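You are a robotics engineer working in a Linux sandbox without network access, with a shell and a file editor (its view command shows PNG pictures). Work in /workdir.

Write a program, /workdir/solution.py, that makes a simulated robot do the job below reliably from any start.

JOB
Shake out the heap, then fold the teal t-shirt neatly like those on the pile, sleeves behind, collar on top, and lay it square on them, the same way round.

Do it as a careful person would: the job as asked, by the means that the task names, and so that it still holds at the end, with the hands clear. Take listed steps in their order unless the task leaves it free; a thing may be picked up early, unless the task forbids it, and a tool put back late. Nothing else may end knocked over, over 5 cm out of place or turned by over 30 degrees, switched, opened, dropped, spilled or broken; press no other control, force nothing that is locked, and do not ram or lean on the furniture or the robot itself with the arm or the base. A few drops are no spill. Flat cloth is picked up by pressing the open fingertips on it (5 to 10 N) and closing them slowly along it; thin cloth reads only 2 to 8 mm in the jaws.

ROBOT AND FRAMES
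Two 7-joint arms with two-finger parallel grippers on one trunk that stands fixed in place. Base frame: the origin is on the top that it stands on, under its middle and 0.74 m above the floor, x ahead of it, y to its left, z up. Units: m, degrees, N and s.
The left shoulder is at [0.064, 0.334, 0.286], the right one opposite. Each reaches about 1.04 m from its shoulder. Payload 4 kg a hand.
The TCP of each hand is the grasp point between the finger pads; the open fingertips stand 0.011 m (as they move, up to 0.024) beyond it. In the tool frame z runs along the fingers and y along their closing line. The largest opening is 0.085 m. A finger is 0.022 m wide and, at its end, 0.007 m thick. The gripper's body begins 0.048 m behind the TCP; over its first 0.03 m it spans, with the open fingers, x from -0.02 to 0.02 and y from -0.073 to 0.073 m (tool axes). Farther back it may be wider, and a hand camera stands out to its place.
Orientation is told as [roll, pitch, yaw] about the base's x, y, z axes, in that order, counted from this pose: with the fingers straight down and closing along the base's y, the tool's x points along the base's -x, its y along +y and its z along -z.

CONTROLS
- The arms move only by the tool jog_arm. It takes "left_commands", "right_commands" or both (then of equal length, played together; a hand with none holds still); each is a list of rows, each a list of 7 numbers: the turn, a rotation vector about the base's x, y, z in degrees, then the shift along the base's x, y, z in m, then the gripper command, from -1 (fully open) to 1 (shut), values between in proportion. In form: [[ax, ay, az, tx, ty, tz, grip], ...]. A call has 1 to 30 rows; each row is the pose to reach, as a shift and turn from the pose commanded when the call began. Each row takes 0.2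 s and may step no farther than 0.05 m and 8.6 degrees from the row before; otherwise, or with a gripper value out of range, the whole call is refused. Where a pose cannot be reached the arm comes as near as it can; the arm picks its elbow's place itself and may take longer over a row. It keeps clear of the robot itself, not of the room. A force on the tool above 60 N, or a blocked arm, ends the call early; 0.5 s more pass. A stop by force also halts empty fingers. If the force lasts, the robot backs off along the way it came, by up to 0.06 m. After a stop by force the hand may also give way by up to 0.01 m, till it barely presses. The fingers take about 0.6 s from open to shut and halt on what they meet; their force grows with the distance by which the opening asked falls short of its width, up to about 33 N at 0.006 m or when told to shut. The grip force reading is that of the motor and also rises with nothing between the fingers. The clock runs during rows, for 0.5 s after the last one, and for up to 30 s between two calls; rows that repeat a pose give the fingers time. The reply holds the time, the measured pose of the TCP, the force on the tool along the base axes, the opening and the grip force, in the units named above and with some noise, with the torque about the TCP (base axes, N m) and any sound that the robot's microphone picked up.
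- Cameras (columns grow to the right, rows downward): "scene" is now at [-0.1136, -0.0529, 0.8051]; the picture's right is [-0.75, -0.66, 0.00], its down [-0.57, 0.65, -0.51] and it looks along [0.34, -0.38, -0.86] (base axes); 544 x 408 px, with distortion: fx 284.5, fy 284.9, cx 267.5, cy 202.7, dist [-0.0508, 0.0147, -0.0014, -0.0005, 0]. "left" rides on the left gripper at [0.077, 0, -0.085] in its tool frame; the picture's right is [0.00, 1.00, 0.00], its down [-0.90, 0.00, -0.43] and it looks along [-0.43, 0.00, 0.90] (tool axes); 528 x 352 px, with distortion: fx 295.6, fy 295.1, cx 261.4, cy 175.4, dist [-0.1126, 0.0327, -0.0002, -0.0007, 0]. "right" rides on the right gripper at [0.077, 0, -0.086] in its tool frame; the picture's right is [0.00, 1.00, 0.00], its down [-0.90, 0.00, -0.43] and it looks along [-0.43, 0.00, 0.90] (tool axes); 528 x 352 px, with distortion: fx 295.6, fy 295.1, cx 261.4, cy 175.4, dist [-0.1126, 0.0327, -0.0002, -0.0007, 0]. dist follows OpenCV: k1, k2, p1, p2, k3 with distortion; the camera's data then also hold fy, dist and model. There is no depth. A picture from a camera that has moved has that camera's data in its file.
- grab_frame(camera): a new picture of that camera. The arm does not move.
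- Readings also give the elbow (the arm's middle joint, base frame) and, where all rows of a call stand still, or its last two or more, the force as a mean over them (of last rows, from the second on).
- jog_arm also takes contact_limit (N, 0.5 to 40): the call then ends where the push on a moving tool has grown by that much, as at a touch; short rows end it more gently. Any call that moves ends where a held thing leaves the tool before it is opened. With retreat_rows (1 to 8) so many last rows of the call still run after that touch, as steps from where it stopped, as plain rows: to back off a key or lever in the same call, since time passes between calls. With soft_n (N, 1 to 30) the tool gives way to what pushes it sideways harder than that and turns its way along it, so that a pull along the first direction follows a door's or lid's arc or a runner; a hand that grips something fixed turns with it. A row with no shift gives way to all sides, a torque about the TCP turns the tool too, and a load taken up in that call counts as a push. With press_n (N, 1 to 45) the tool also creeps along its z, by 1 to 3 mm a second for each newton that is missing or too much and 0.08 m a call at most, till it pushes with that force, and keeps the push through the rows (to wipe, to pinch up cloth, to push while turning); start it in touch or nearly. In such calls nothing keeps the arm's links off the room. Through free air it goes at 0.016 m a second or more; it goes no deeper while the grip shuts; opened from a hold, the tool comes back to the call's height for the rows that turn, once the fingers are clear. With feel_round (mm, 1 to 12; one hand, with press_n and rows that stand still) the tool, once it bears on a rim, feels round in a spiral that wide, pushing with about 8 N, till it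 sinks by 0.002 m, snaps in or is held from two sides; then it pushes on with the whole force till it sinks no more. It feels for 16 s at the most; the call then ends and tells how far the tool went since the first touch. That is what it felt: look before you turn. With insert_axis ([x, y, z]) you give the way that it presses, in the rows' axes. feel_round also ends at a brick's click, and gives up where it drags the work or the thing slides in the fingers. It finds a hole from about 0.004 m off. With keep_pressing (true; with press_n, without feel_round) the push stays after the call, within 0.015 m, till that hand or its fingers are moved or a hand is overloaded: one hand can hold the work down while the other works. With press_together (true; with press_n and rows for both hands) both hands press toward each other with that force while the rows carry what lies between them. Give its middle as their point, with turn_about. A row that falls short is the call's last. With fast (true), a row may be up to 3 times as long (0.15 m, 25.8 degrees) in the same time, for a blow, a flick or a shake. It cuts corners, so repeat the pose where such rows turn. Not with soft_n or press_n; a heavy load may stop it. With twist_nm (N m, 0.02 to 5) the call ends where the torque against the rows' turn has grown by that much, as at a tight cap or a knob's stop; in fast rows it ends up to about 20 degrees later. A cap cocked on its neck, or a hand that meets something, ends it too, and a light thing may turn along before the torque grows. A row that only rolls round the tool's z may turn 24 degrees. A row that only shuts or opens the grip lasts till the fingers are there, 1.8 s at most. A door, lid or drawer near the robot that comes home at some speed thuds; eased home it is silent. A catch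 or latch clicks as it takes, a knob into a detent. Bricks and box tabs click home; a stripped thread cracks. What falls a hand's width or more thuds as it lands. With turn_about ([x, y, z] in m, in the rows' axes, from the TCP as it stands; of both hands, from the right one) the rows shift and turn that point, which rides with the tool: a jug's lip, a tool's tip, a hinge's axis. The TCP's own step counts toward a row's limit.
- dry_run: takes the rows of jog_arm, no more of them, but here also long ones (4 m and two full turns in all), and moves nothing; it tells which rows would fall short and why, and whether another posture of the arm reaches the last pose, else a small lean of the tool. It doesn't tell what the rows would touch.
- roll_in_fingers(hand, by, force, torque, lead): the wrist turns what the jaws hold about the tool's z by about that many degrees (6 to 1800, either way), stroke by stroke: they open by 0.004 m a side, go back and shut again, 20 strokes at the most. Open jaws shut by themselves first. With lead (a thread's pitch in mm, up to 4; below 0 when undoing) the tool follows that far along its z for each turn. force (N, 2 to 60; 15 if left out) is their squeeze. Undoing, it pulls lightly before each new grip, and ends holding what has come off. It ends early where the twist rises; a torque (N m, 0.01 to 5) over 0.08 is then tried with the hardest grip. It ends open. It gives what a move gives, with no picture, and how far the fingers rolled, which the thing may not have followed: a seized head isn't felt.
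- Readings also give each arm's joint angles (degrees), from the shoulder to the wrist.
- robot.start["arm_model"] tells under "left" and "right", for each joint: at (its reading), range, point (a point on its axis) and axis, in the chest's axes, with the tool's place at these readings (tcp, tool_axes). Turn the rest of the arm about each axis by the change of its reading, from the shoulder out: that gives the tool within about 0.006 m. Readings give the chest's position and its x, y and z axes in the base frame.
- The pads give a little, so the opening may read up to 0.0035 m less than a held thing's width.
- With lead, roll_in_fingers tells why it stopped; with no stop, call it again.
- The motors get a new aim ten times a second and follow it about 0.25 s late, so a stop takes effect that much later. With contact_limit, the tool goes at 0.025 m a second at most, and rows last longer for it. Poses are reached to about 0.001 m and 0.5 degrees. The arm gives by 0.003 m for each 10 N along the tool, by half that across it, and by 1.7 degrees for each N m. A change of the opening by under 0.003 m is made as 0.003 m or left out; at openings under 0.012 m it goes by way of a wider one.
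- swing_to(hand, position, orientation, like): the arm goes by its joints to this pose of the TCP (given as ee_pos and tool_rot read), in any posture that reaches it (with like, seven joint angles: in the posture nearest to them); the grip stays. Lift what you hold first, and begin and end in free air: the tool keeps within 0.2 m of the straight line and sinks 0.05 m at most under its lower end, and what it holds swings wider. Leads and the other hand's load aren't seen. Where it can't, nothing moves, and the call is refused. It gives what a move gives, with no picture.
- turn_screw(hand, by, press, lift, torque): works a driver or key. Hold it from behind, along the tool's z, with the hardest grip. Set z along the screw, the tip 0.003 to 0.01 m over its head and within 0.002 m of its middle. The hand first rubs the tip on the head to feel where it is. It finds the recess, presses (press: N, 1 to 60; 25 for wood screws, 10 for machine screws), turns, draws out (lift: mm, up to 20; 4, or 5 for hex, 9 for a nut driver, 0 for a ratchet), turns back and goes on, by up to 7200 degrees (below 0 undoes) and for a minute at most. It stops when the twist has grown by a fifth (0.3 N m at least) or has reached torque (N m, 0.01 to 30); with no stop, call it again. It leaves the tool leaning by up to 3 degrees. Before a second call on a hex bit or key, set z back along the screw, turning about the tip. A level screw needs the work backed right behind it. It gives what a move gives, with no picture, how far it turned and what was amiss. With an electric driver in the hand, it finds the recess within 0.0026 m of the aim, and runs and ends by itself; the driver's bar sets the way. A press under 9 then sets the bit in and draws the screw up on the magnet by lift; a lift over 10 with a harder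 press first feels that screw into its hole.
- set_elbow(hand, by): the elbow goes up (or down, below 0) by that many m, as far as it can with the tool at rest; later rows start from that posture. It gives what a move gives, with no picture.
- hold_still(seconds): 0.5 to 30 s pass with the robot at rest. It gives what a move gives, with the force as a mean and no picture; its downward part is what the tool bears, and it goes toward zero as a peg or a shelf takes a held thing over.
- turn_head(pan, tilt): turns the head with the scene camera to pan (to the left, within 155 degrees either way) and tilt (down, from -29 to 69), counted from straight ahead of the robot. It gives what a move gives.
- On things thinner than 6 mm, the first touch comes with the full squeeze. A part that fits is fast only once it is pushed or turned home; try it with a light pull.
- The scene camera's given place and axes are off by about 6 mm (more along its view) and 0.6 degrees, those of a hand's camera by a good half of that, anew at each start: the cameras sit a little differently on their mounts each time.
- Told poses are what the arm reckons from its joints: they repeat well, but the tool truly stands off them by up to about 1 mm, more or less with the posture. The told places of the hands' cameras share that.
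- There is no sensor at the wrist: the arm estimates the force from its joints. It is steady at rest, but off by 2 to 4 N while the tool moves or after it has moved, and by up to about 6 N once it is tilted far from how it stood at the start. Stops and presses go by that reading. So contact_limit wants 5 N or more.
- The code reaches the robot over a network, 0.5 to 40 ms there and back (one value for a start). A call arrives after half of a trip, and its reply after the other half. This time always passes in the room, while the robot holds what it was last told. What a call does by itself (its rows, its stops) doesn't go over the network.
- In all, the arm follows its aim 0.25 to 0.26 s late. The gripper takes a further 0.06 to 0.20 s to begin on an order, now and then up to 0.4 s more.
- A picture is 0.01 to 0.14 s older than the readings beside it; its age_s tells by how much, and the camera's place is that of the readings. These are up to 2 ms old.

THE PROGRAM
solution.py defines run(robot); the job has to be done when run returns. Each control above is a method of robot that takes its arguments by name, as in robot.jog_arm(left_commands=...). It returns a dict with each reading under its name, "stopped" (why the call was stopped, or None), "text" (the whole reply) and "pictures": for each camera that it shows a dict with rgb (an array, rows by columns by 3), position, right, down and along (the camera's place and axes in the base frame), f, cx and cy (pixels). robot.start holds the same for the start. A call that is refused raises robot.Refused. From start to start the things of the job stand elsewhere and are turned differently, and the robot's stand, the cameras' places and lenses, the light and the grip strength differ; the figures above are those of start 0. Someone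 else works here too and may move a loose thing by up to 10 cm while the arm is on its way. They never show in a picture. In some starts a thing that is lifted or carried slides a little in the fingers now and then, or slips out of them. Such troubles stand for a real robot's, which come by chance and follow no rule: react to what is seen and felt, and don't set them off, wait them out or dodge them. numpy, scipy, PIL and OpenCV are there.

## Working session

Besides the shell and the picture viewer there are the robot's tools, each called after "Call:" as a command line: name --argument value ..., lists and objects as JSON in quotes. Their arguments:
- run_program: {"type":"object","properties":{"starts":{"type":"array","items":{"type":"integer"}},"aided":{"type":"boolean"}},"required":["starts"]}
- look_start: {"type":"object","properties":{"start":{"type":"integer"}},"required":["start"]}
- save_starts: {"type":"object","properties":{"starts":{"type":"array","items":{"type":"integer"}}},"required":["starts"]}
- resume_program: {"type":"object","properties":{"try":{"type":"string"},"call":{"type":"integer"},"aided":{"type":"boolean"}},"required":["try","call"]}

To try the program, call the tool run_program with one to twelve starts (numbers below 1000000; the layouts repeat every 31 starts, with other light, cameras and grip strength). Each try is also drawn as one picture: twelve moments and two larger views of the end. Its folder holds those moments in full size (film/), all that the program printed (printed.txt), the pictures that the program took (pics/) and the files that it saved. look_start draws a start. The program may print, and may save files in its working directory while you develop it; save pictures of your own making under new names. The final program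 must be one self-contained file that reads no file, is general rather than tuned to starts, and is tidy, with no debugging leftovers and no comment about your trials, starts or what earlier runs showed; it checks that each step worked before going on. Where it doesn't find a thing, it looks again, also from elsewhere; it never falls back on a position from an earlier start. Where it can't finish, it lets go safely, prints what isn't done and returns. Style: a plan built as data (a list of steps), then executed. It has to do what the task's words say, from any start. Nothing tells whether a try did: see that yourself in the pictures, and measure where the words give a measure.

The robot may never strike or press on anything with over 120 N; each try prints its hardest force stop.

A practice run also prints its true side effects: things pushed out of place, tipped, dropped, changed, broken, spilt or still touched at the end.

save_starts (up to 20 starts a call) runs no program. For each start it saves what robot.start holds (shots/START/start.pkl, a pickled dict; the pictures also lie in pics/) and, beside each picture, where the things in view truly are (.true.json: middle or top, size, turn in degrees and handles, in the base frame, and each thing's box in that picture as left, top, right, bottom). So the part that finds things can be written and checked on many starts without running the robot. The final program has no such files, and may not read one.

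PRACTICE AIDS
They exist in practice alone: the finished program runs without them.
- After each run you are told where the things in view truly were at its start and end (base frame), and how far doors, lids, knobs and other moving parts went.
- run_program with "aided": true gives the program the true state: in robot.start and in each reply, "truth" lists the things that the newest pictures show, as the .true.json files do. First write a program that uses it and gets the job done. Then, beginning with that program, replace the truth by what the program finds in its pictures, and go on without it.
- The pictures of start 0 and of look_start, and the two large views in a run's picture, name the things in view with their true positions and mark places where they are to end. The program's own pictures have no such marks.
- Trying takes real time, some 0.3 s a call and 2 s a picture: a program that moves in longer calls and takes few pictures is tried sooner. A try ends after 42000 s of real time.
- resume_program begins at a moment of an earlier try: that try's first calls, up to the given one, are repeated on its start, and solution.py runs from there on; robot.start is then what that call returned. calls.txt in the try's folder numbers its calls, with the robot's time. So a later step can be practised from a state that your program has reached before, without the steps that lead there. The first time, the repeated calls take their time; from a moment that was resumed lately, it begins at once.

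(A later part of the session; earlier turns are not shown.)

```bash
cd /workdir; cat src/t_mock.py src/t_lib.py; cat dev/sheet.py; ls runs runs/017* | head -80
```

```text
"""python3 t_mock.py starts... : runs ../solution.py (dev build) on a kinematic mock"""
import sys,os,time,pickle,glob,json; sys.path.insert(0,'/workdir/dev')
from common import truth,load,loadpic
import numpy as np, cv2
SRC=open('/workdir/solution.py').read()
TAB=pickle.load(open('/workdir/dev/tables.pkl','rb'))
HEAP=np.array([(0.13,0),(0.11,0.05),(0.085,0.055),(0.06,0.08),(0.02,0.065),(-0.04,0.06),(-0.08,0.045),(-0.07,0.015),(-0.12,0.005),(-0.095,-0.075),(-0.075,-0.07),(-0.05,-0.087),(0.03,-0.095),(0.08,-0.075)])
def half(p): return np.array(list(p)+[(s,-t) for s,t in p[::-1]])
FLAT=half([(0.008,0),(0,0.055),(0.02,0.095),(0.06,0.16),(0.11,0.22),(0.18,0.2),(0.19,0.16),(0.415,0.16)])
SHAKEN=half([(0.03,0),(0.03,0.16),(0.22,0.165),(0.27,0.21),(0.33,0.21),(0.28,0.08),(0.24,0)])
DOTS=[((0.0,0),(230,225,50)),((0.02,-0.034),(40,170,90)),((0.06,-0.034),(45,125,220)),((0.08,0),(140,80,200)),((0.06,0.034),(200,60,65)),((0.02,0.034),(240,130,70))]
def terms(G,a,pile):
    g=type('g',(),G)
    body=g.gap_between(a.balls[...,:-1,:],g.ARM_RADII[:-1],g.BODY_BALLS[:,:3],g.BODY_BALLS[:,3])
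    own=(g.norm(a.balls[...,:7,:]-a.shoulder)-g.ARM_RADII[:7]-0.07).min(-1)
    low=(a.balls[...,2:6,2]-g.ARM_RADII[2:6]).min(-1)
    return 'span %.2f bend %.0f twist %.0f rad %.2f body %.3f own %.3f low %.3f'%(a.span,a.bend,a.twist,a.radius,body,own,low)
def mock(s):
    os.makedirs(f'/tmp/mock/{s}',exist_ok=True); os.chdir(f'/tmp/mock/{s}')
    for f in glob.glob('*.png'): os.remove(f)
    G={}; exec(SRC,G); g=type('g',(),G); Frame,R=G['Frame'],G['Rotation']
    tr=truth(s); p=[t for t in tr if 'folded' in t['name'] and t['centre'][2]>0.02][0]
    pile=G['Box'](np.array(p['centre'][:2]),p['yaw']+90,0.222,0.184,0.04)
    oc=np.array([t for t in tr if t['name']=='teal t-shirt'][0]['own_corners'])[:,:2]
    W=dict(frame=Frame(oc[2:].mean(0),G['bearing'](oc[3]-oc[2])),poly=HEAP,dots=None,taut=0.41)
    class Refused(Exception): pass
    class Rob:
        def __init__(self):
            self.start=dict(load(s),truth=tr); self.st={k:v for k,v in self.start.items() if k not in ('pictures','truth')}; self.t=0; self.cpu=time.process_time()
        def axes(self,h): return R.from_euler('xyz',self.st[h+'_tool_rot'],degrees=True).as_matrix()*[-1,1,-1]
        def put(self,h,pos,ax):
            st=self.st; st[h+'_ee_pos']=list(map(float,pos)); st[h+'_tool_rot']=R.from_matrix(ax*[-1,1,-1]).as_euler('xyz',degrees=True).tolist()
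            lean=np.degrees(np.arccos(np.clip(-ax[2,2],-1,1)))*G['unit'](-ax[:2,2]); pose=np.r_[pos,0,lean]
            x,y,_=ax[:,0]@G['tool_axes'](pose); pose[3]=-np.degrees(np.arctan2(y,x)); a=G['Arm'](h,pose)
            st[h+'_elbow']=a.elbow.tolist(); st[h+'_joint angles']=[0,10,0,90,0,80,float(a.twist)*(-1 if h=='left' else 1)]
            return a
        def out(self,dt,stopped=None,**k):
            self.t+=dt+time.process_time()-self.cpu; self.st['time_s']=self.t; o=dict(self.st,stopped=stopped,text='',**k); self.cpu=time.process_time(); return o
        def swing_to(self,hand,position,orientation,like):
            a=self.put(hand,position,R.from_euler('xyz',orientation,degrees=True).as_matrix()*[-1,1,-1]); return self.out(5)
        def set_elbow(self,**k): return self.out(2)
        def turn_head(self,**k): return self.out(1)
        def hold_still(self,seconds): return self.out(seconds)
        def jog_arm(self,fast=False,press_n=None,contact_limit=None,**k):
            c={h[:-9]:np.array(v) for h,v in k.items() if h.endswith('_commands')}; n=len(next(iter(c.values()))); m=3 if fast else 1; stopped=None
            base={h:(np.array(self.st[h+'_ee_pos']),self.axes(h)) for h in c}
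            for h,rows in c.items():
                if len(rows)!=n or n>30: raise Refused('count')
                r=np.vstack([np.zeros(7),rows]); q=R.from_rotvec(r[:,:3],degrees=True)
                if np.linalg.norm(np.diff(r[:,3:6],axis=0),axis=1).max()>0.05*m or np.degrees((q[1:]*q[:-1].inv()).magnitude()).max()>8.6*m: raise Refused('step too far')
            worst=0
            for i in range(n):
                A={h:self.put(h,base[h][0]+c[h][i,3:6],R.from_rotvec(c[h][i,:3],degrees=True).as_matrix()@base[h][1]) if h in c else self.put(h,np.array(self.st[h+'_ee_pos']),self.axes(h)) for h in ('left','right')}
                v=[float(A[h].strain(pile)) for h in A]+[float(A['left'].crowding(A['right'].balls))]
                if max(v)>worst: worst=max(v); why=np.round(v,1).tolist(),i,n,G['_STEP'][0],terms(G,A['left' if v[0]>v[1] else 'right'],pile)
                if contact_limit and len(c)==2 and np.linalg.norm(np.subtract(self.st['left_ee_pos'],self.st['right_ee_pos']))>W['taut']-0.035: stopped='force'; break
            if worst>4: G['log']('   MOCK strain l,r,crowd',why)
            for h in c:
                gap=(1-c[h][-1,6])*0.0425; self.st[h+'_width']=max(gap,0.004); self.st[h+'_gripper_force']=30 if gap<1e-4 else 0
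            return self.out(0.2*n+0.5+(2 if press_n or contact_limit else 0),stopped)
        def grab_frame(self,camera):
            if camera=='scene': return self.out(0,pictures=self.start['pictures'])
            t=time.process_time()
            d=dict(self.start['pictures'][camera]); ax=self.axes(camera); ca=ax@G['HAND_CAMERA_AXES']; ca/=np.linalg.norm(ca,axis=0)
            d.update(position=np.array(self.st[camera+'_ee_pos'])+ax@G['HAND_CAMERA'],right=ca[:,0],down=ca[:,1],along=ca[:,2])
            im=np.zeros_like(d['rgb']); im[:]=(190,155,105); d['rgb']=im; P=G['Picture'](d,np.zeros((0,3)),[],False)
            def poly(xy,z,col):
                xy=np.vstack([np.linspace(a,b,12) for a,b in zip(xy,np.roll(xy,-1,0))]); px=P.pixels(G['lifted'](xy,z)); px=px[px[:,0]>-9000]
                if len(px)>2: cv2.fillPoly(im,[np.round(px*16).astype(np.int32)],col,cv2.LINE_AA,4)
            def dots(f,z):
                for (a,b),col in DOTS: poly(G['ring'](f.at(a,b),0.018),z,col)
            poly(pile.at(*(np.array([(1,1),(1,-1),(-1,-1),(-1,1)])*[0.111,0.092]).T),0.03,(65,170,170)); dots(Frame(pile.at(-0.015),pile.angle+180),0.04)
            xy=W['frame'].at(*W['poly'].T); z=W.get('z',0.008)
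            poly(xy,z,(65,170,170))
            if W['dots']: dots(W['dots'],z)
            self.cpu+=time.process_time()-t
            return self.out(0,pictures={camera:d})
    Rob.Refused=Refused
    J=G['Job']; sal=J.shake_and_lay
    def sal2(self,lay,*a,**k):
        W['taut']=lay.width+0.01; o=sal(self,lay,*a,**k); W.update(frame=lay.frame if lay.run<0.35 else Frame(lay.frame.at(0.035),lay.frame.angle),poly=SHAKEN if lay.run<0.35 else FLAT,dots=None)
        if lay.run<0.35 and ((self.rig_first_left_is_3)!=lay.forward): W['dots']=Frame(lay.frame.at(0.2),lay.frame.angle+180)
        return o
    J.shake_and_lay=sal2
    pin=G['Rig'].pinch
    def pin2(self,route,*a,**k):
        job=G['_JOB'][0]; step=G['_STEP'][0]
        if os.environ.get('KEYS')==step:
            for h,ps in route.poses.items():
                for q in ps: a_=G['Arm'](h,q); G['log']('   MOCK key',h[0],np.round(q[:3],2).tolist(),np.round(q[3:]).tolist(),round(float(a_.strain(pile)),1),terms(G,a_,pile))
        if step=='shake': job.rig_first_left_is_3=bool(np.linalg.norm(route.poses['left'][1,:2]-oc[3])<0.06)
        if 'side' in step:
            k_=1 if 'left' in step else -1; q=W['poly'].copy(); q[:,1]=k_*np.minimum(k_*q[:,1],0.092); W['poly']=q
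        if step=='half':
            f=Frame(pile.at(-0.34),pile.angle) if job.on_pile else W['frame']; W.update(frame=Frame(f.at(0.34),f.angle),poly=np.array([(1,1),(1,-1),(-1,-1),(-1,1)])*[0.118,0.092],dots=Frame(f.at(0.325),f.angle+180),z=0.06 if job.on_pile else 0.02)
        if step=='stack': W.update(frame=pile,dots=Frame(pile.at(-0.015),pile.angle+180),z=0.06)
        return pin(self,route,*a,**k)
    G['Rig'].pinch=pin2
    ron=J.route_on
    def ron2(self,keys):
        r=ron(self,keys)
        if os.environ.get('KEYS')=='on':
            for h,ps in r.poses.items():
                for q in ps: a_=G['Arm'](h,q); G['log']('   MOCK key',h[0],np.round(q[:3],2).tolist(),np.round(q[3:]).tolist(),round(float(a_.strain(pile)),1),terms(G,a_,pile))
        return r
    J.route_on=ron2
    try: G['run'](Rob())
    except Exception as e:
        import traceback; G['log']('CRASH',traceback.format_exc())
    return s
if __name__=='__main__':
    from multiprocessing import Pool
    cv2.setNumThreads(1)
    L=[int(a) for a in sys.argv[1:]] or list(range(31))
    for s in Pool(2).imap(mock,L):
        lines=open(f'/tmp/mock/{s}/log.txt').read().split('\n')
        print(s,'t',lines[-2].split()[0] if lines[-2].split() else '','routes',' '.join(l.split()[3] for l in lines if ' route ' in l),*['\n     '+l[15:190] for l in lines if 'TROUBLE' in l or 'MOCK' in l or 'Error' in l])
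import sys,time,pickle,glob,json; sys.path.insert(0,'/workdir/dev')
from common import truth,loadpic,load
exec(''.join(open('/workdir/src/'+f).read() for f in ('a_head.py','b_arm.py','c_robot.py','d_vision.py','e_routes.py','f_steps.py','g_plan.py')))
def pic(path):
    return Picture(loadpic(path),BODY_BALLS[:,:3],BODY_BALLS[:,3],'scene' not in path)
def true_pile(s):
    p=[t for t in truth(s%31) if 'folded' in t['name'] and t['centre'][2]>0.02][0]
    return Box(np.array(p['centre'][:2]),p['yaw']+90,0.229,0.189,0.042)
def draw(v,*masks):
    im=v.rgb[...,::-1].astype(np.uint8).copy()
    for m,c in zip(masks,[(0,0,255),(255,0,0),(0,255,255),(255,0,255),(255,255,255)]):
        im[m&~v.morph(m,cv2.MORPH_ERODE,0.001)]=c
    return np.ascontiguousarray(im[::-1,::-1])
from mont import mont
"""sheet.py RUN start... : one row per start with its top views (cropped)"""
import sys,glob,cv2,numpy as np
run=sys.argv[1]; opts=dict(a.split('=') for a in sys.argv[2:] if '=' in a); starts=[a for a in sys.argv[2:] if '=' not in a]
skip=int(opts.get('skip',3)); n=int(opts.get('n',7)); size=int(opts.get('size',230)); crop=int(opts.get('crop',65))
rows=[]
for s in starts:
    fs=sorted(glob.glob(f'/workdir/runs/{run}_start{s}/v*.png'))[skip:]
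    if 'only' in opts: fs=[f for f in fs if any(k in f.split('/')[-1] for k in opts['only'].split(','))]
    ims=[]
    for f in fs[:n]:
        im=cv2.imread(f); im=cv2.resize(im[crop:-crop,crop:-crop],(size,size),interpolation=cv2.INTER_AREA if size<im.shape[0]-2*crop else cv2.INTER_CUBIC)
        cv2.putText(im,s+':'+f.split('/')[-1][1:-4],(2,12),0,0.42,(0,0,255),1); ims.append(im)
    rows.append(np.hstack(ims+[np.zeros((size,size,3),np.uint8)]*(n-len(ims))))
cv2.imwrite('/workdir/pics/v.png',np.vstack(rows))
runs:
002_start1
004_start8
005_start12
005_start22
005_start27
005_start5
006_start8
007_start10
007_start12
007_start13
007_start17
007_start20
007_start22
007_start24
007_start27
007_start5
007_start7
007_start8
007_start9
008_start10
008_start12
008_start13
008_start17
008_start20
008_start22
008_start24
008_start27
008_start5
008_start7
008_start8
008_start9
009_start12
009_start17
009_start22
009_start24
009_start27
009_start5
010_start24
011_start0
011_start1
011_start11
011_start14
011_start15
011_start2
011_start22
011_start24
011_start3
011_start5
011_start7
011_start9
012_start0
012_start1
012_start11
012_start2
012_start21
012_start3
012_start5
012_start7
013_start0
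013_start1
013_start14
013_start15
013_start2
013_start21
013_start22
013_start24
013_start3
013_start5
013_start7
013_start9
014_start1
014_start12
014_start13
014_start17
014_start19
014_start24
014_start25
014_start27
014_start29
```

View /workdir/start0/pics/000_scene.png

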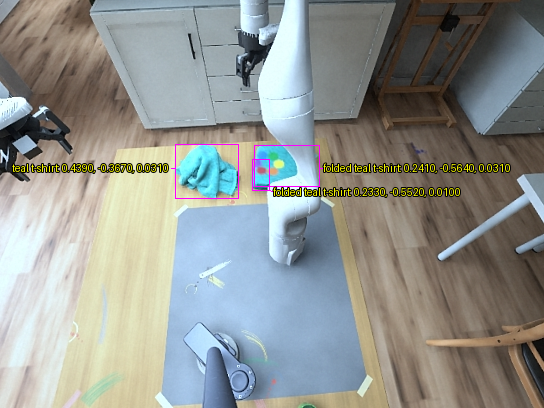

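```bash
cd /workdir; ls -d runs/017*; ls runs/017_start62; python3 dev/sheet.py 017 62 79 82 75 39 67 skip=5 n=7 size=220
```

```text
runs/017_start62
runs/017_start63
runs/017_start67
runs/017_start70
runs/017_start75
runs/017_start76
runs/017_start78
runs/017_start79
runs/017_start82
runs/017_start83
runs/017_start88
runs/017_start89
calls.txt
film
film.png
log.txt
pics
printed.txt
solution.py
v01_find.png
v02_find.png
v03_shake.png
v04_spread.png
v05_measure.png
v06_leftside.png
v07_rightside.png
v08_stack.png
v09_check.png
```

View /workdir/pics/v.png

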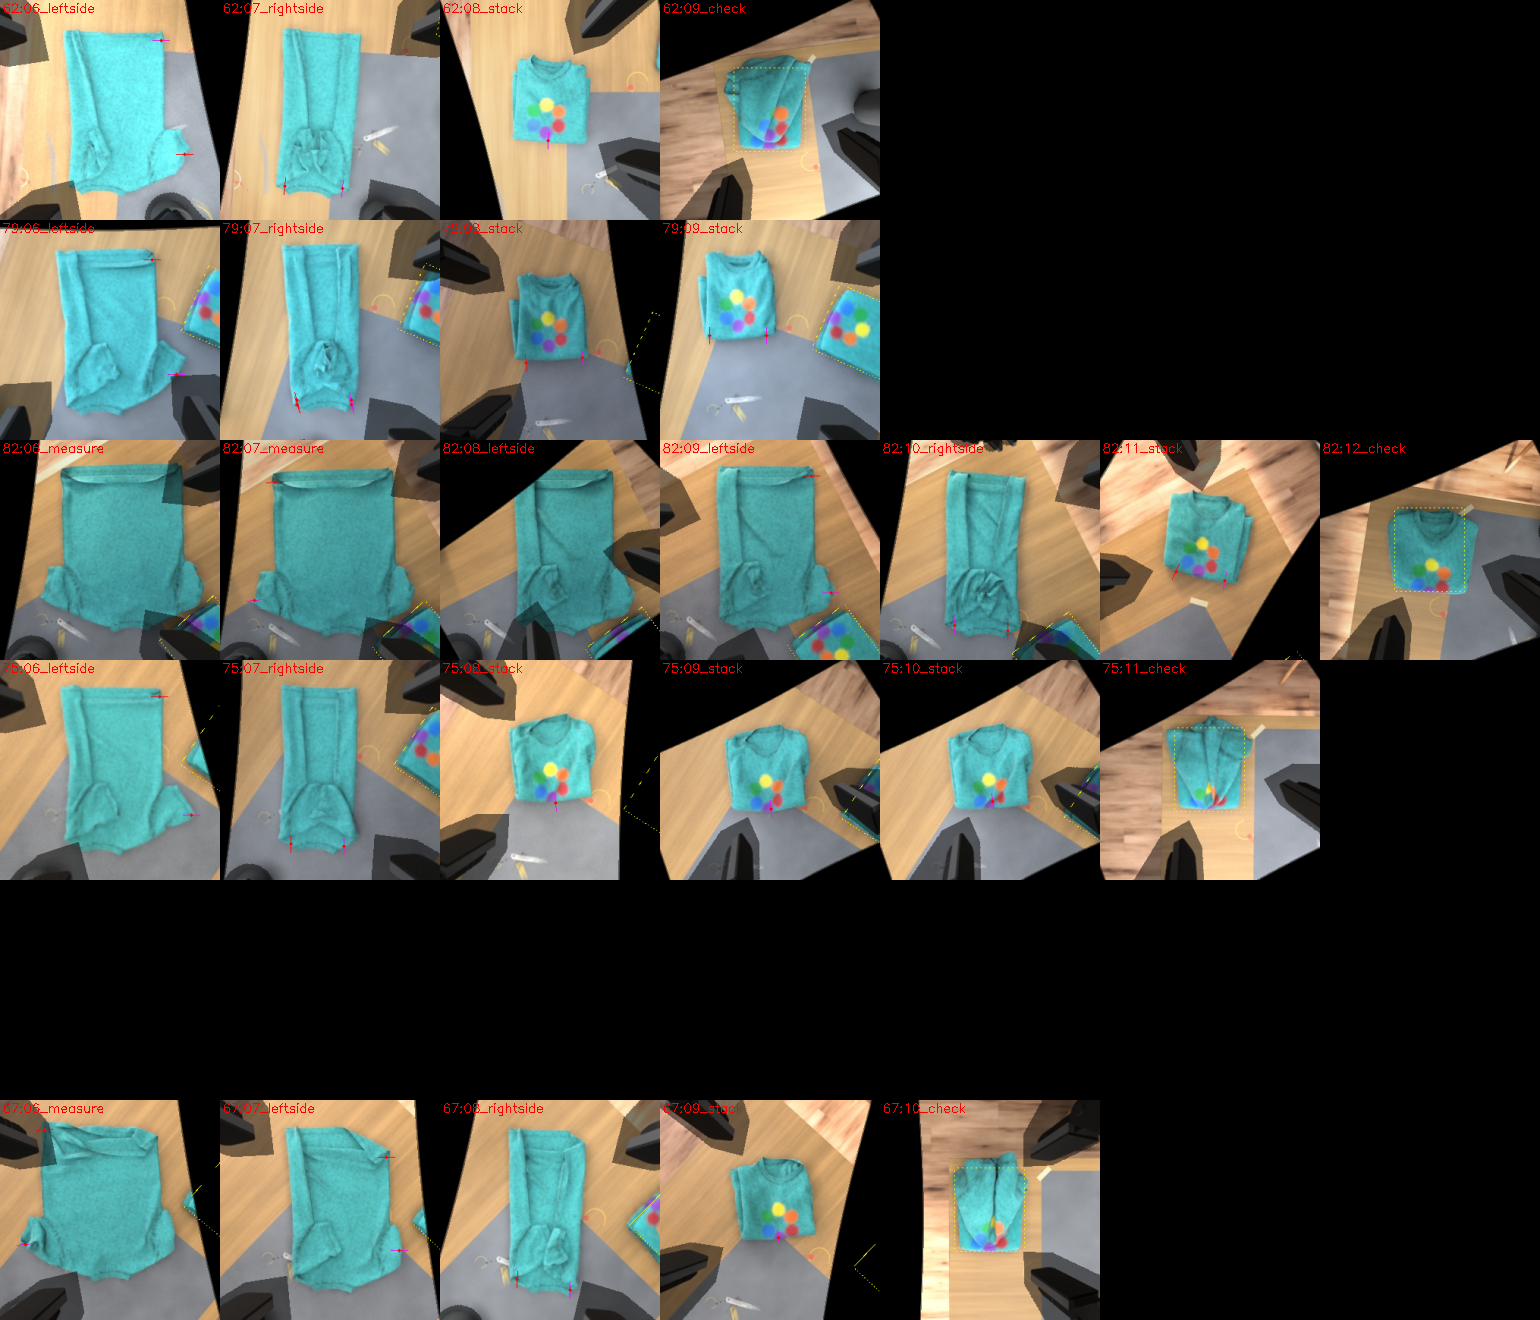

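```bash
cd /workdir; cat runs/017_start62/log.txt | cut -c1-260; cat runs/017_start62/printed.txt | head -30; cat shots/5/*/*.true.json shots/5/*.true.json 2>/dev/null | head -c 2500
```

```text
   0.0     0 variant 0 {'half_inset': 0.012, 'half_t': 0.076, 'carry_lean': 55}
   0.0     0 STEP ready
  15.6     9 STEP find
  15.6     9    truth own [[0.467, -0.294, 0.001], [0.444, -0.363, 0.002], [0.326, -0.368, 0.001], [0.531, -0.352, 0.001]] neck [0.38, -0.432, 0.005] top 0.109 open 0.21
  20.0    16    fingers l w0.0852 g0 z0.269 F[-0.7, -0.9, -1.9] r w0.0852 g0 z0.344 F[-0.6, -3.7, -2.4]
  20.0    17    truth own [[0.467, -0.294, 0.001], [0.444, -0.363, 0.002], [0.326, -0.368, 0.001], [0.531, -0.352, 0.001]] neck [0.38, -0.432, 0.005] top 0.109 open 0.21
  20.0    17    look v01_find.png right eye [0.425, -0.488, 0.44]
  25.1    20    fingers l w0.0852 g0 z0.269 F[-0.6, -0.9, -1.9] r w0.0852 g0 z0.395 F[1.5, -0.6, 0.1]
  25.1    21    truth own [[0.467, -0.294, 0.001], [0.444, -0.363, 0.002], [0.326, -0.368, 0.001], [0.531, -0.352, 0.001]] neck [0.38, -0.432, 0.005] top 0.109 open 0.21
  25.1    21    look v02_find.png right eye [0.251, -0.559, 0.5]
  27.6    22    fingers l w0.0852 g0 z0.269 F[-0.6, -0.9, -2.0] r w0.0852 g0 z0.395 F[-1.9, 0.4, -0.4]
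  27.6    23    truth own [[0.467, -0.294, 0.001], [0.444, -0.363, 0.002], [0.326, -0.368, 0.001], [0.531, -0.352, 0.001]] neck [0.38, -0.432, 0.005] top 0.109 open 0.21
  27.6    24    pile [0.243, -0.566] -142.548 0.221 0.187 0.036
  27.6   129    lays {True: ([0.145, 0.089], -42.548, True, 8.159), False: ([0.588, -0.226], 157.452, False, 13.815), 'shaken': ([0.255, -0.154], 47.452, True, 8.257)}
  27.6   129 STEP shake
  53.1   145    fingers l w0.0852 g0 z0.269 F[-0.5, -1.0, -1.8] r w0.0852 g0 z0.276 F[-0.2, -1.4, 0.6]
  53.1   146    truth own [[0.467, -0.294, 0.001], [0.444, -0.363, 0.002], [0.326, -0.368, 0.001], [0.531, -0.352, 0.001]] neck [0.38, -0.432, 0.005] top 0.109 open 0.21
  53.1   146    look v03_shake.png right eye [0.437, -0.366, 0.381]
  53.1   147    route 10.6 l at [0.334, -0.373] yaw 66 lean 24/30 r at [0.535, -0.352] yaw 6 lean 0/8
  66.8   156    swing_to left 0.035 [54.3, 57.2, -13.1, 48.1, -15.5, 58.0, -119.4]
  67.5   157    fingers l w0.0852 g0 z0.170 F[-2.8, -0.1, -1.3] r w0.0852 g0 z0.170 F[-0.8, 1.0, 1.4]
  67.5   160    shift left 0.008
  68.3   160    fingers l w0.0852 g0 z0.170 F[-2.7, -0.1, -1.3] r w0.0852 g0 z0.170 F[-0.8, 1.0, 1.4]
  68.3   161    shift right 0.011
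  76.1   402    fingers l w0.0060 g6 z0.028 F[1.4, 0.7, 7.2] r w0.0075 g4 z0.028 F[-1.8, 0.9, 6.9]
  78.6   493    fingers l w0.0039 g31 z0.028 F[-0.2, -0.3, 5.3] r w0.0045 g31 z0.028 F[-1.0, -0.4, 1.8]
  85.3   684    STOP jog_arm stopped in row 2 (right hand): the force on the tool changed by as much as was asked; the commanded pose now lies on the
  85.3   684    taut 0.25 l w0.0036 g31 z0.349 F[-1.7, 1.3, -3.0] r w0.0039 g31 z0.353 F[-1.8, -0.8, -0.5]
  93.8   911    elbow off left 0.142 twist -39 [-25.6, 35.2, -50.4, 102.0, -1.4, 65.0, 21.6]
  93.8   911 STEP spread
 102.6   922    fingers l w0.0852 g0 z0.455 F[-1.1, 1.9, -1.3] r w0.0300 g0 z0.270 F[-0.3, 0.7, -1.4]
 102.6   922    truth own [[0.417, -0.236, 0.002], [0.177, -0.078, 0.01], [0.362, 0.143, 0.011], [0.537, -0.023, 0.032]] neck [0.332, -0.049, 0.007] top 0.05 open 0.5
 102.6   923    look v04_spread.png left eye [0.37, -0.024, 0.562]
 102.6   923    route 7.0 l at [0.398, -0.239] yaw -46 lean 0/11 r at [0.197, -0.091] yaw -26 lean 18/30
 115.2   933    fingers l w0.0852 g0 z0.170 F[-0.7, 0.4, -1.5] r w0.0300 g0 z0.170 F[1.4, -1.1, -1.4]
 115.2   933    shift left 0.008
 116.6   934    fingers l w0.0852 g0 z0.170 F[-0.6, 0.3, -1.6] r w0.0852 g0 z0.170 F[1.5, -0.8, -0.9]
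 116.6   935    shift right 0.009
 120.8  1000    fingers l w0.0027 g31 z0.027 F[-1.9, 0.6, 6.8] r w0.0021 g31 z0.028 F[1.5, 1.4, 8.0]
 126.6  1133    STOP jog_arm stopped in row 1 (right hand): the force on the tool changed by as much as was asked; the commanded pose now lies on the
 126.6  1133    taut 0.264 l w0.0024 g31 z0.468 F[-1.5, -2.1, -1.5] r w0.0021 g31 z0.473 F[-1.5, -0.6, 0.1]
 137.0  1300 STEP measure
 146.1  1307    fingers l w0.0303 g0 z0.270 F[-0.7, -0.9, -3.3] r w0.0852 g0 z0.460 F[0.0, -2.0, -3.1]
 146.1  1308    truth own [[0.564, -0.106, 0.002], [0.366, -0.317, 0.012], [0.105, -0.129, 0.007], [0.379, 0.138, 0.013]] neck [0.165, 0.083, 0.002] top 0.039 open 0.93
 146.1  1308    look v05_measure.png right eye [0.401, -0.049, 0.56]
 146.1  1308    outline s 0.0 0.439 0.03:-137/125 0.06:-191/159 0.12:-215/193 0.18:-152/198 0.24:-156/165 0.30:-159/159 0.36:-162/155 0.40:-163/149
 146.1  1308 STEP left side
 146.1  1308    route 0.0 l at [0.354, 0.148] yaw -41 lean 0/35 r at [0.555, -0.082] yaw -41 lean 0/35
 156.3  1316    fingers l w0.0852 g0 z0.170 F[-1.2, 0.3, -3.5] r w0.0852 g0 z0.170 F[-2.2, 1.6, 1.2]
 156.3  1317    shift left 0.0
 157.0  1318    fingers l w0.0852 g0 z0.170 F[-1.1, 0.3, -3.5] r w0.0852 g0 z0.170 F[-2.2, 1.6, 1.2]
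 157.0  1318    shift right 0.006
 164.8  1479    fingers l w0.0063 g7 z0.026 F[-4.5, -1.4, 7.4] r w0.0027 g31 z0.027 F[-1.5, -1.8, 5.1]
 180.9  1588    fingers l w0.0852 g0 z0.455 F[-0.9, 0.0, -3.1] r w0.0219 g0 z0.270 F[-1.7, 0.0, 0.2]
 180.9  1588    truth own [[0.533, -0.132, 0.021], [0.388, -0.305, 0.012], [0.117, -0.135, 0.008], [0.262, 0.011, 0.024]] neck [0.172, 0.087, 0.002] top 0.036 open 0.73
 180.9  1588    look v06_leftside.png left eye [0.319, -0.072, 0.562]
 180.9  1589    outline s 0.001 0.437 0.03:-118/100 0.06:-182/98 0.12:-214/94 0.18:-190/92 0.24:-150/96 0.30:-150/100 0.36:-150/108 0.40:-148/112
 180.9  1589 STEP right side
 180.9  1589    route 0.0 l at [0.1, -0.141] yaw -41 lean 0/35 r at [0.365, -0.293] yaw -41 lean 0/35
 191.8  1597    fingers l w0.0852 g0 z0.170 F[-0.5, -0.6, -2.8] r w0.0219 g0 z0.170 F[-1.3, 0.8, -0.1]
 191.8  1598    shift left 0.009
 193.2  1599    fingers l w0.0852 g0 z0.170 F[-0.5, -0.6, -2.8] r w0.0852 g0 z0.170 F[-1.2, 0.8, 0.0]
 193.2  1599    shift right 0.009
 197.3  1661    fingers l w0.0024 g31 z0.027 F[0.0, 1.5, 7.7] r w0.0021 g31 z0.026 F[-0.8, 0.3, 5.0]
 202.1  1755    elbow off left 0.142 twist -19 [-12.5, 31.1, -52.5, 120.3, -15.7, 43.2, 17.1]
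 209.8  1762    fingers l w0.0225 g0 z0.270 F[0.1, -1.4, -2.5] r w0.0849 g0 z0.462 F[-0.1, -1.8, -0.3]
 209.8  1762    truth own [[0.527, -0.155, 0.021], [0.438, -0.247, 0.019], [0.245, 0.009, 0.018], [0.284, 0.028, 0.024]] neck [0.183, 0.096, 0.002] top 0.037 open 0.56
 209.8  1762    look v07_rightside.png right eye [0.364, -0.034, 0.561]
 209.8  1762    outline s 0.002 0.445 0.03:-71/118 0.06:-73/119 0.12:-79/112 0.18:-85/105 0.24:-91/103 0.30:-95/99 0.36:-99/101 0.40:-99/103
 209.8  1762 STEP half
 209.8  1762    outline s 0.0 0.435 0.03:-94/97 0.06:-93/97 0.12:-95/95 0.18:-97/93 0.24:-98/95 0.30:-99/98 0.36:-98/102 0.40:-96/107
 209.8  1763    route 8.1 l at [0.24, 0.138] yaw 45 lean 18/35 r at [0.135, 0.028] yaw 45 lean 6/12
 218.9  1771    fingers l w0.0852 g0 z0.170 F[0.7, -0.9, -2.3] r w0.0849 g0 z0.170 F[-0.2, -0.3, -0.4]
 218.9  1771    shift left 0.004
 219.7  1772    fingers l w0.0852 g0 z0.170 F[0.5, -0.9, -2.4] r w0.0849 g0 z0.170 F[-0.2, -0.3, -0.4]
 219.7  1773    shift right 0.006
 224.0  1856    fingers l w0.0033 g31 z0.029 F[-1.5, 0.0, 8.2] r w0.0036 g30 z0.029 F[1.3, -0.6, 6.3]
 230.3  2016 STEP stack
 237.7  2022    fingers l w0.0219 g0 z0.270 F[-0.3, -0.5, -2.4] r w0.0852 g0 z0.335 F[-0.1, -1.9, -0.8]
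 237.7  2023    truth own [[0.515, -0.184, 0.009], [0.433, -0.251, 0.011], [0.423, -0.178, 0.011], [0.46, -0.144, 0.014]] neck [0.501, -0.241, 0.002] top 0.033 open 0.3 corners [[0.421, -0.294, 0.016], [0.561, -0.189, 0.011], [0.422, -0.028, 0.017], [0.277, -0
 237.7  2023    look v08_stack.png right eye [0.409, -0.142, 0.44]
 237.7  2023    folded [0.425, -0.163] -48.929 0.223 0.204
 237.7  2023    route 0.0 r at [0.355, -0.083] yaw 41 lean 0/55
 241.8  2026    fingers l w0.0219 g0 z0.270 F[-0.1, -0.5, -2.4] r w0.0852 g0 z0.170 F[0.0, -0.3, 1.0]
 241.8  2027    shift right 0.009
 247.1  2129    fingers l w0.0219 g0 z0.270 F[-0.2, -0.4, -2.4] r w0.0024 g31 z0.030 F[-0.9, 2.1, 5.1]
 261.4  2476    elbow off right 0.132 twist -66 [26.5, 44.6, 44.1, 95.9, 12.8, 84.9, -39.9]
 261.4  2476 STEP check
 266.4  2480    fingers l w0.0219 g0 z0.270 F[0.3, -0.2, -1.0] r w0.0852 g0 z0.336 F[-2.5, 1.5, -0.6]
 266.4  2481    truth own [[0.194, -0.658, 0.043], [0.17, -0.619, 0.043], [0.153, -0.602, 0.056], [0.171, -0.694, 0.014]] neck [0.145, -0.64, 0.027] top 0.094 open 0.26 corners [[0.177, -0.705, 0.01], [0.277, -0.689, 0.051], [0.298, -0.499, 0.065], [0.077, -0.
 266.4  2481    look v09_check.png right eye [0.244, -0.566, 0.441]
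 266.4  2481 END
{"time_s": 0.0, "things": [{"name": "teal t-shirt", "centre": [0.587, 0.054, 0.031], "corners": [[0.551, -0.05, 0.002], [0.677, 0.098, 0.005], [0.627, 0.159, 0.004], [0.474, -0.008, 0.011]], "top_z": 0.109, "own_corners": [[0.573, 0.13, 0.001], [0.589, 0.059, 0.002], [0.491, -0.006, 0.001], [0.657, 0.114, 0.001]], "lies_open": 0.21, "neck": [0.571, -0.033, 0.005], "box": [99, 137, 241, 273]}, {"name": "folded teal t-shirt", "centre": [0.596, -0.239, 0.031], "size": [0.189, 0.229, 0.021], "yaw": 180.0, "tilt": 0, "foot_top_z": [0.021, 0.042], "box": [-13, 167, 72, 263]}, {"name": "folded teal t-shirt", "centre": [0.586, -0.238, 0.01], "size": [0.189, 0.229, 0.021], "yaw": 177.0, "tilt": 0, "foot_top_z": [-0.002, 0.022], "box": [-13, 155, 79, 249]}]}{"time_s": 0.0, "things": [{"name": "teal t-shirt", "centre": [0.587, 0.054, 0.031], "corners": [[0.551, -0.05, 0.002], [0.677, 0.098, 0.005], [0.627, 0.159, 0.004], [0.474, -0.008, 0.011]], "top_z": 0.109, "own_corners": [[0.573, 0.13, 0.001], [0.589, 0.059, 0.002], [0.491, -0.006, 0.001], [0.657, 0.114, 0.001]], "lies_open": 0.21, "neck": [0.571, -0.033, 0.005], "box": [344, 140, 482, 280]}, {"name": "folded teal t-shirt", "centre": [0.596, -0.239, 0.031], "size": [0.189, 0.229, 0.021], "yaw": 180.0, "tilt": 0, "foot_top_z": [0.021, 0.042], "box": [131, 165, 293, 278]}, {"name": "folded teal t-shirt", "centre": [0.586, -0.238, 0.01], "size": [0.189, 0.229, 0.021], "yaw": 177.0, "tilt": 0, "foot_top_z": [-0.002, 0.022], "box": [150, 152, 298, 239]}]}{"time_s": 0.0, "things": [{"name": "teal t-shirt", "centre": [0.587, 0.054, 0.031], "corners": [[0.551, -0.05, 0.002], [0.677, 0.098, 0.005], [0.627, 0.159, 0.004], [0.474, -0.008, 0.011]], "top_z": 0.109, "own_corners": [[0.573, 0.13, 0.001], [0.589, 0.059, 0.002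], [0.491, -0.006, 0.001], [0.657, 0.114, 0.001]], "lies_open": 0.21, "neck": [0.571, -0.033, 0.005], "box": [232, 176, 283, 224]}, {"name": "folded teal t-shirt", "centre": [0.596, -0.239, 0.031], "size": [0.189, 0.229, 0.021], "yaw": 180.0, "tilt": 0, "foot_top_z": [0.021, 0.042], "box": [302, 179, 360, 216]}, {"name": "folded teal t-shirt", "centre": [0.586, -0.238, 0.01], "size": [0.189, 0.229, 0.021], "yaw": 177.0, "tilt": 0, "foot_top_z": [-0.002, 0.022], "box": [300, 186, 357, 222]}]}
```

```bash
cd /workdir; ls -d runs/01[3456]* | tr '\n' ' '; for r in 014 015 016; do for d in runs/${r}_*; do echo -n "$d: "; ls $d | grep -c '^v'; head -1 $d/log.txt | cut -c1-200; done; done 2>/dev/null | paste - - | cut -c1-220
```

```text
runs/013_start0 runs/013_start1 runs/013_start14 runs/013_start15 runs/013_start2 runs/013_start21 runs/013_start22 runs/013_start24 runs/013_start3 runs/013_start5 runs/013_start7 runs/013_start9 runs/014_start1 runs/014_start12 runs/014_start13 runs/014_start17 runs/014_start19 runs/014_start24 runs/014_start25 runs/014_start27 runs/014_start29 runs/014_start4 runs/014_start5 runs/014_start7 runs/015_start31 runs/015_start32 runs/015_start34 runs/015_start35 runs/015_start36 runs/015_start39 runs/015_start42 runs/015_start45 runs/015_start47 runs/015_start49 runs/015_start58 runs/015_start60 runs/016_start31 runs/016_start32 runs/016_start34 runs/016_start36 runs/016_start39 runs/016_start42 runs/016_start44 runs/016_start45 runs/016_start47 runs/016_start48 runs/016_start58 runs/016_start60 runs/014_start1: 11	   0.0     0 start 1 {'tip_inset': 0.03, 'half_lean': 0}
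runs/014_start12: 7	   0.0     0 start 12 {'tip_inset': 0.016, 'sleeve_turn': 90, 'carry_inset': 0.03}
runs/014_start13: 6	   0.0     0 start 13 {'tip_inset': 0.023, 'hem_turn': 0, 'half_pinch': 0.03, 'half_rise': 0.13, 'carry_two': True}
runs/014_start17: 9	   0.0     0 start 17 {'tip_inset': 0.03, 'side_rise': 0.08, 'half_lean': 0, 'carry_inset': 0.005, 'carry_gap': 0.06, 'carry_lean': 40}
runs/014_start19: 7	   0.0     0 start 19 {'tip_inset': 0.03, 'sleeve_turn': 90, 'half_lean': 50, 'half_pinch': 0.03, 'carry_lean': 40}
runs/014_start24: 10	   0.0     0 start 24 {'tip_inset': 0.023, 'side_lean': 45, 'side_rise': 0.04, 'half_lean': 0, 'carry_inset': 0.03}
runs/014_start25: 7	   0.0     0 start 25 {'tip_inset': 0.03, 'side_lean': 45, 'side_rise': 0.04, 'carry_two': True}
runs/014_start27: 8	   0.0     0 start 27 {'tip_inset': 0.016, 'side_lean': 0, 'side_sweep': 0}
runs/014_start29: 9	   0.0     0 start 29 {'tip_inset': 0.016, 'hem_turn': 0, 'half_pinch': 0.03, 'half_rise': 0.13, 'carry_inset': 0.005, 'carry_gap': 0.06, 'carry_lean': 40}
runs/014_start4: 5	   0.0     0 start 4 {'tip_inset': 0.023, 'side_rise': 0.08}
runs/014_start5: 9	   0.0     0 start 5 {'tip_inset': 0.016}
runs/014_start7: 9	   0.0     0 start 7 {'tip_inset': 0.023, 'side_lean': 0, 'side_sweep': 0, 'half_lean': 0, 'carry_lean': 40}
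runs/015_start31: 9	   0.0     0 STEP ready
runs/015_start32: 9	   0.0     0 STEP ready
runs/015_start34: 9	   0.0     0 STEP ready
runs/015_start35: 9	   0.0     0 STEP ready
runs/015_start36: 9	   0.0     0 STEP ready
runs/015_start39: 9	   0.0     0 STEP ready
runs/015_start42: 9	   0.0     0 STEP ready
runs/015_start45: 9	   0.0     0 STEP ready
runs/015_start47: 9	   0.0     0 STEP ready
runs/015_start49: 9	   0.0     0 STEP ready
runs/015_start58: 9	   0.0     0 STEP ready
runs/015_start60: 9	   0.0     0 STEP ready
runs/016_start31: 9	   0.0     0 variant 15 {'side_gap': 0.045, 'side_inset': 0.005, 'hem_gap': 0.045, 'hem_inset': 0.005, 'lay_lean': 30, 'half_rise': 0.1, 'half_lean': 20, 'carry_two': False, 'carry_tilt': 0}
runs/016_start32: 7	   0.0     0 variant 6 {'side_gap': 0.045, 'side_inset': 0.005, 'hem_gap': 0.045, 'hem_inset': 0.005, 'lay_lean': 30, 'half_rise': 0.1, 'half_lean': 20, 'carry_two': False, 'carry_tilt': 0}
runs/016_start34: 9	   0.0     0 variant 14 {'side_gap': 0.036, 'side_inset': 0.005, 'side_lean': 45, 'hem_gap': 0.045, 'hem_inset': 0.005, 'lay_lean': 0, 'half_rise': 0.13, 'half_lean': 20, 'carry_two': False, 'carry_ti
runs/016_start36: 15	   0.0     0 variant 27 {'side_gap': 0.045, 'side_inset': 0.017, 'hem_gap': 0.045, 'hem_inset': 0.018, 'lay_lean': 30, 'half_rise': 0.1, 'half_lean': 20, 'carry_two': True, 'carry_tilt': 0}
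runs/016_start39: 7	   0.0     0 variant 7 {'side_gap': 0.045, 'side_inset': 0.005, 'hem_gap': 0.045, 'hem_inset': 0.005, 'lay_lean': 30, 'half_rise': 0.1, 'half_lean': 20, 'carry_two': False, 'carry_tilt': 0}
runs/016_start42: 9	   0.0     0 variant 18 {'side_gap': 0.045, 'side_inset': 0.005, 'hem_gap': 0.045, 'hem_inset': 0.005, 'lay_lean': 30, 'half_rise': 0.1, 'half_lean': 20, 'carry_two': False, 'carry_tilt': 0}
runs/016_start44: 10	   0.0     0 variant 24 {'side_gap': 0.045, 'side_inset': 0.005, 'hem_gap': 0.045, 'hem_inset': 0.005, 'lay_lean': 30, 'half_rise': 0.1, 'half_lean': 20, 'carry_two': False, 'carry_tilt': 0}
runs/016_start45: 10	   0.0     0 variant 14 {'side_gap': 0.036, 'side_inset': 0.005, 'side_lean': 45, 'hem_gap': 0.045, 'hem_inset': 0.005, 'lay_lean': 0, 'half_rise': 0.13, 'half_lean': 20, 'carry_two': False, 'carry_t
runs/016_start47: 9	   0.0     0 variant 11 {'side_gap': 0.036, 'side_inset': 0.005, 'side_lean': 45, 'hem_gap': 0.032, 'hem_inset': 0.004, 'lay_lean': 30, 'half_rise': 0.1, 'half_lean': 0, 'carry_two': True, 'carry_tilt
runs/016_start48: 9	   0.0     0 variant 13 {'side_gap': 0.03, 'side_inset': 0.002, 'hem_gap': 0.045, 'hem_inset': 0.005, 'lay_lean': 0, 'half_rise': 0.1, 'half_lean': 0, 'carry_two': False, 'carry_tilt': 30}
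runs/016_start58: 9	   0.0     0 variant 7 {'side_gap': 0.045, 'side_inset': 0.005, 'hem_gap': 0.045, 'hem_inset': 0.005, 'lay_lean': 30, 'half_rise': 0.1, 'half_lean': 20, 'carry_two': False, 'carry_tilt': 0}
runs/016_start60: 9	   0.0     0 variant 15 {'side_gap': 0.045, 'side_inset': 0.005, 'hem_gap': 0.045, 'hem_inset': 0.005, 'lay_lean': 30, 'half_rise': 0.1, 'half_lean': 20, 'carry_two': False, 'carry_tilt': 0}
```

```bash
cd /workdir; sed -n '/^def half_tracks/,/^# ----/p' /tmp/src_016/e_routes.py; sed -n '/def fold_half/,$p' /tmp/src_016/f_steps.py; ls /tmp/src_014; grep -n "def " /tmp/src_014/f_steps.py | tail -12
```

```text
def half_tracks(flat, hems, width, pile, drape=0.0):
    """Fold the hem half onto the collar half; `hems` tells s at its two corners."""
    tracks, gap = [], Tune.half_gap
    for hem, t in zip(hems, np.array([1, -1]) * (width / 2 - 0.022)):
        start = on_one_level(pile, flat.at(hem - Tune.half_inset, t), -heading(flat.angle), gap)
        grip = flat.of(start)[0]
        goal = flat.at(grip - 2 * (grip - gap / 2 - Tune.half_at - 0.008) - drape, t)
        tracks.append(fold_keys(pile, start, goal, gap, 0.022, Tune.half_rise, Tune.half_lean, 0.02))
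    return tracks


def carry_tracks(folded, face_up, pile):
    """Lift the folded shirt by its fold and draw it over the pile, collar end first."""
    length, along = folded.length, heading(folded.angle)
    facing = folded.angle + (0 if face_up else 180)
    grip = folded.at(Tune.carry_inset - length / 2)
    base, top = ground(pile, grip, 0.01), length + pile.top + 0.07
    apart = 0.135 if Tune.carry_two else 0.0
    raised = np.array([*(grip + 0.7 * length * along), top, facing, apart])
    holds = [np.array([*(grip + 0.15 * length * along), base + 0.45 * length, facing, apart]), raised]
    holds += blend(raised, [*pile.at(pile.length / 2 + 0.025), top, pile.angle, apart])
    end = Tune.carry_inset - pile.length / 2
    for s, z in ((pile.length / 2, length + 0.005), (0.0, 0.66 * length), (end + 0.03, 0.075), (end, 0.042)):
        holds.append([*pile.at(s), pile.top + z, holds[-1][3], apart])
    tracks = []
    for hand, side in zip(HANDS[:1 + Tune.carry_two], (0.5, -0.5)):
        keys = pinch_keys(pile, grip + side * apart * heading(facing + 90), facing + 90,
                          Tune.carry_gap, thickness=0.012)
        for key in keys:
            key.lean = -Tune.carry_tilt * along
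        keys += [replace(key, step=0.03) for key in hold_keys(holds)[hand]]
        for key, share in zip(keys[-3:], (0.4, 0.8, 1)):
            key.lean = -share * Tune.carry_lean * heading(pile.angle)
        tracks.append(keys + release_keys(keys[-1], 0.025, -0.03 * heading(pile.angle)))
    return tracks


# ---------------------------------------------------------------- where to lay the shirt
    def fold_half(self):
        self.centre(np.arange(0.05, 0.39, 0.02))
        width = np.nanmedian([self.out(1, s) + self.out(-1, s) for s in (0.08, 0.3, 0.34, 0.38)])
        hems = [self.far_end(side * np.array([0.05, 0.065]), 0.3, self.length) for side in (1, -1)]
        self.run_tracks(half_tracks(self.flat, hems, width, self.pile, self.drape))
        self.around = ring(self.flat.at(0.1), 0.17)

    def lay_on_pile(self):
        self.look_at_shirt(self.flat.angle, 0.018)
        self.centre(np.arange(0.05, 0.19, 0.02))
        length = self.far_end([-0.02, 0.02], 0.14, Tune.half_at - self.drape / 2)
        folded = Box(self.flat.at(length / 2), self.flat.angle + 180, length, self.pile.width)
        self.run_tracks(carry_tracks(folded, False, self.pile))

    def check(self):
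        self.look(ring(self.pile.origin, 0.17), self.pile.angle, self.pile.top + 0.02)
a_head.py
b_arm.py
build.sh
c_robot.py
d_vision.py
e_routes.py
f_steps.py
g_plan.py
t_lib.py
t_mock.py
t_plan.py
v0.py
v1.py
v2.py
z_dev.py
147:    def shake_and_lay(self, lay, route, lift_count):
160:    def run_tracks(self, tracks):
171:    def let_go(self):
189:    def get_ready(self):
192:    def find(self):
201:    def shake_out(self):
212:    def spread(self):
236:    def measure_flat(self):
256:    def fold_side(self, side):
265:    def fold_half(self):
271:    def lay_on_pile(self):
276:    def check(self):
```

```bash
cd /workdir; cat > dev/last.py <<'E'
"""last.py RUN starts... n=2 : the last n top views of each start, in a grid"""
import sys,glob,cv2,numpy as np
opts=dict(a.split('=') for a in sys.argv[1:] if '=' in a); args=[a for a in sys.argv[1:] if '=' not in a]
n=int(opts.get('n',2)); size=int(opts.get('size',200)); crop=int(opts.get('crop',100)); cols=int(opts.get('cols',8))
ims=[]
for a in args:
  for d in sorted(glob.glob(f'/workdir/runs/{a}*')):
    fs=sorted(glob.glob(d+'/v*.png'))
    if 'only' in opts: fs=[f for f in fs if any(k in f.split('/')[-1] for k in opts['only'].split(','))]
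    fs=fs[-n:]
    for f in fs:
        im=cv2.imread(f); im=cv2.resize(im[crop:-crop,crop:-crop],(size,size),interpolation=cv2.INTER_AREA if size<im.shape[0]-2*crop else cv2.INTER_CUBIC)
        cv2.putText(im,d.split('/')[-1].replace('start','')+':'+f.split('/')[-1][1:-4],(2,12),0,0.42,(0,0,255),1); ims.append(im)
    ims+=[np.zeros((size,size,3),np.uint8)]*(n-len(fs))
ims+=[np.zeros((size,size,3),np.uint8)]*(-len(ims)%cols)
cv2.imwrite('/workdir/pics/v.png',np.vstack([np.hstack(ims[i:i+cols]) for i in range(0,len(ims),cols)]))
E
python3 dev/last.py 015 016 n=2 size=190 crop=90
```

```text
(no output)
```

View /workdir/pics/v.png

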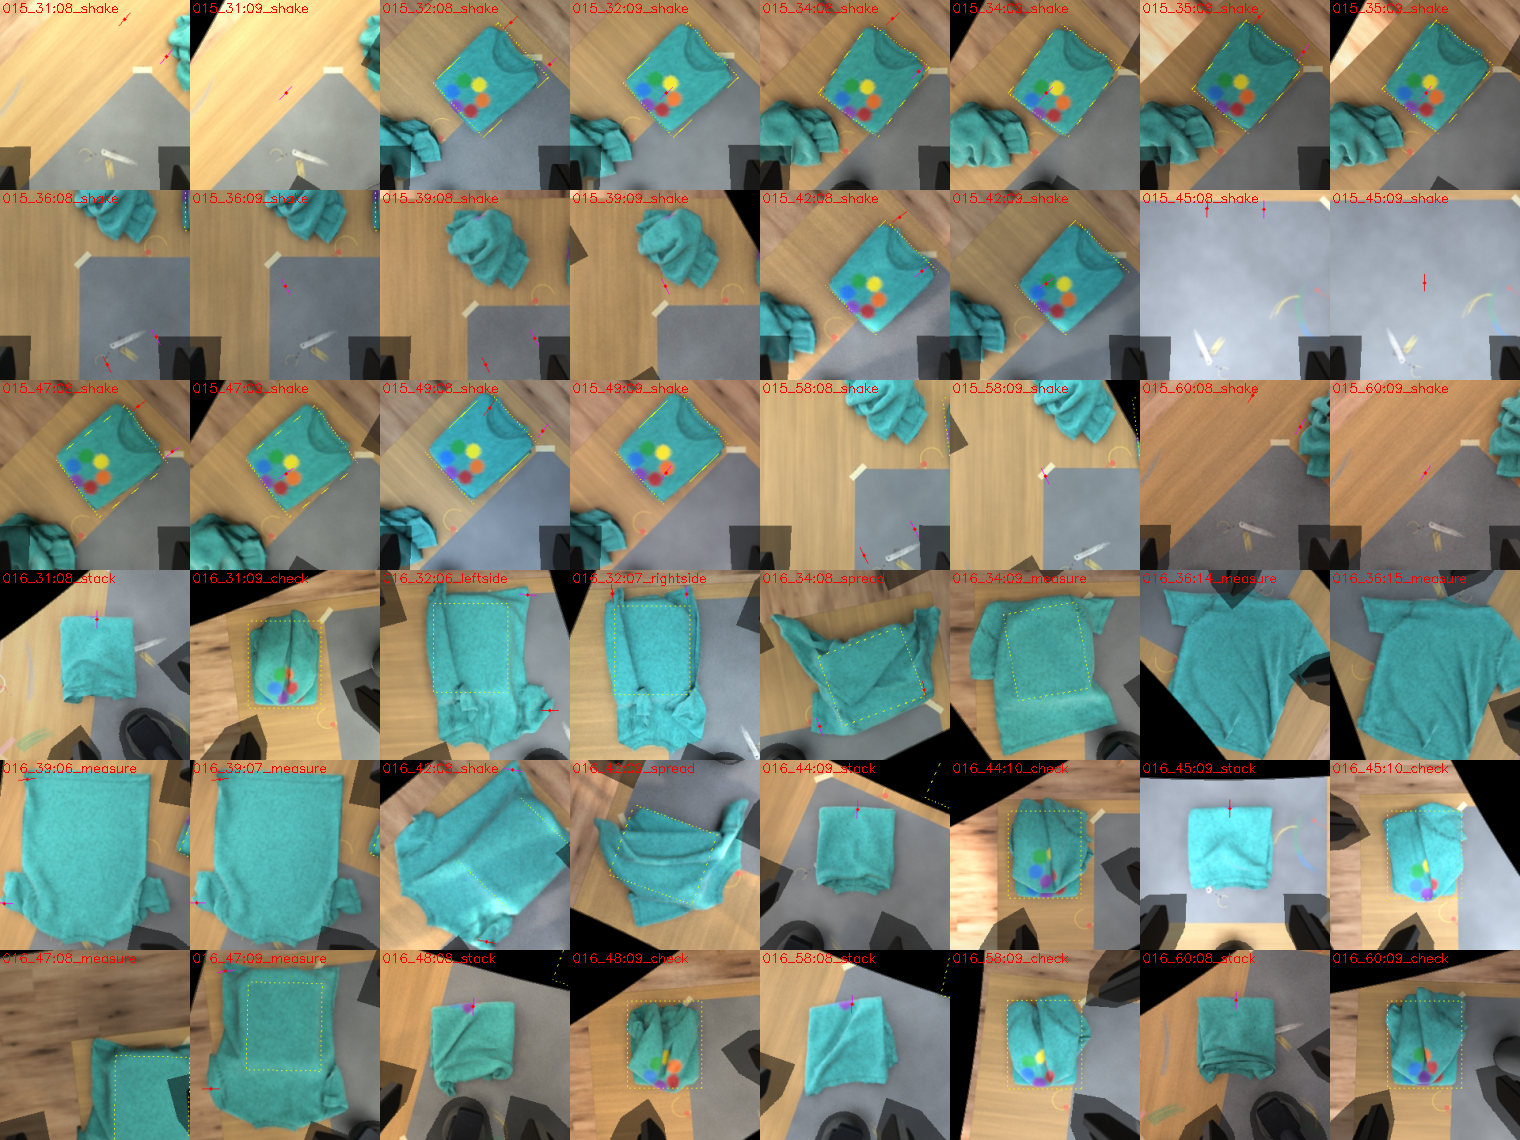

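```bash
cd /workdir; python3 dev/sheet.py 017 63 88 78 83 skip=3 n=7 size=220
```

```text
(no output)
```

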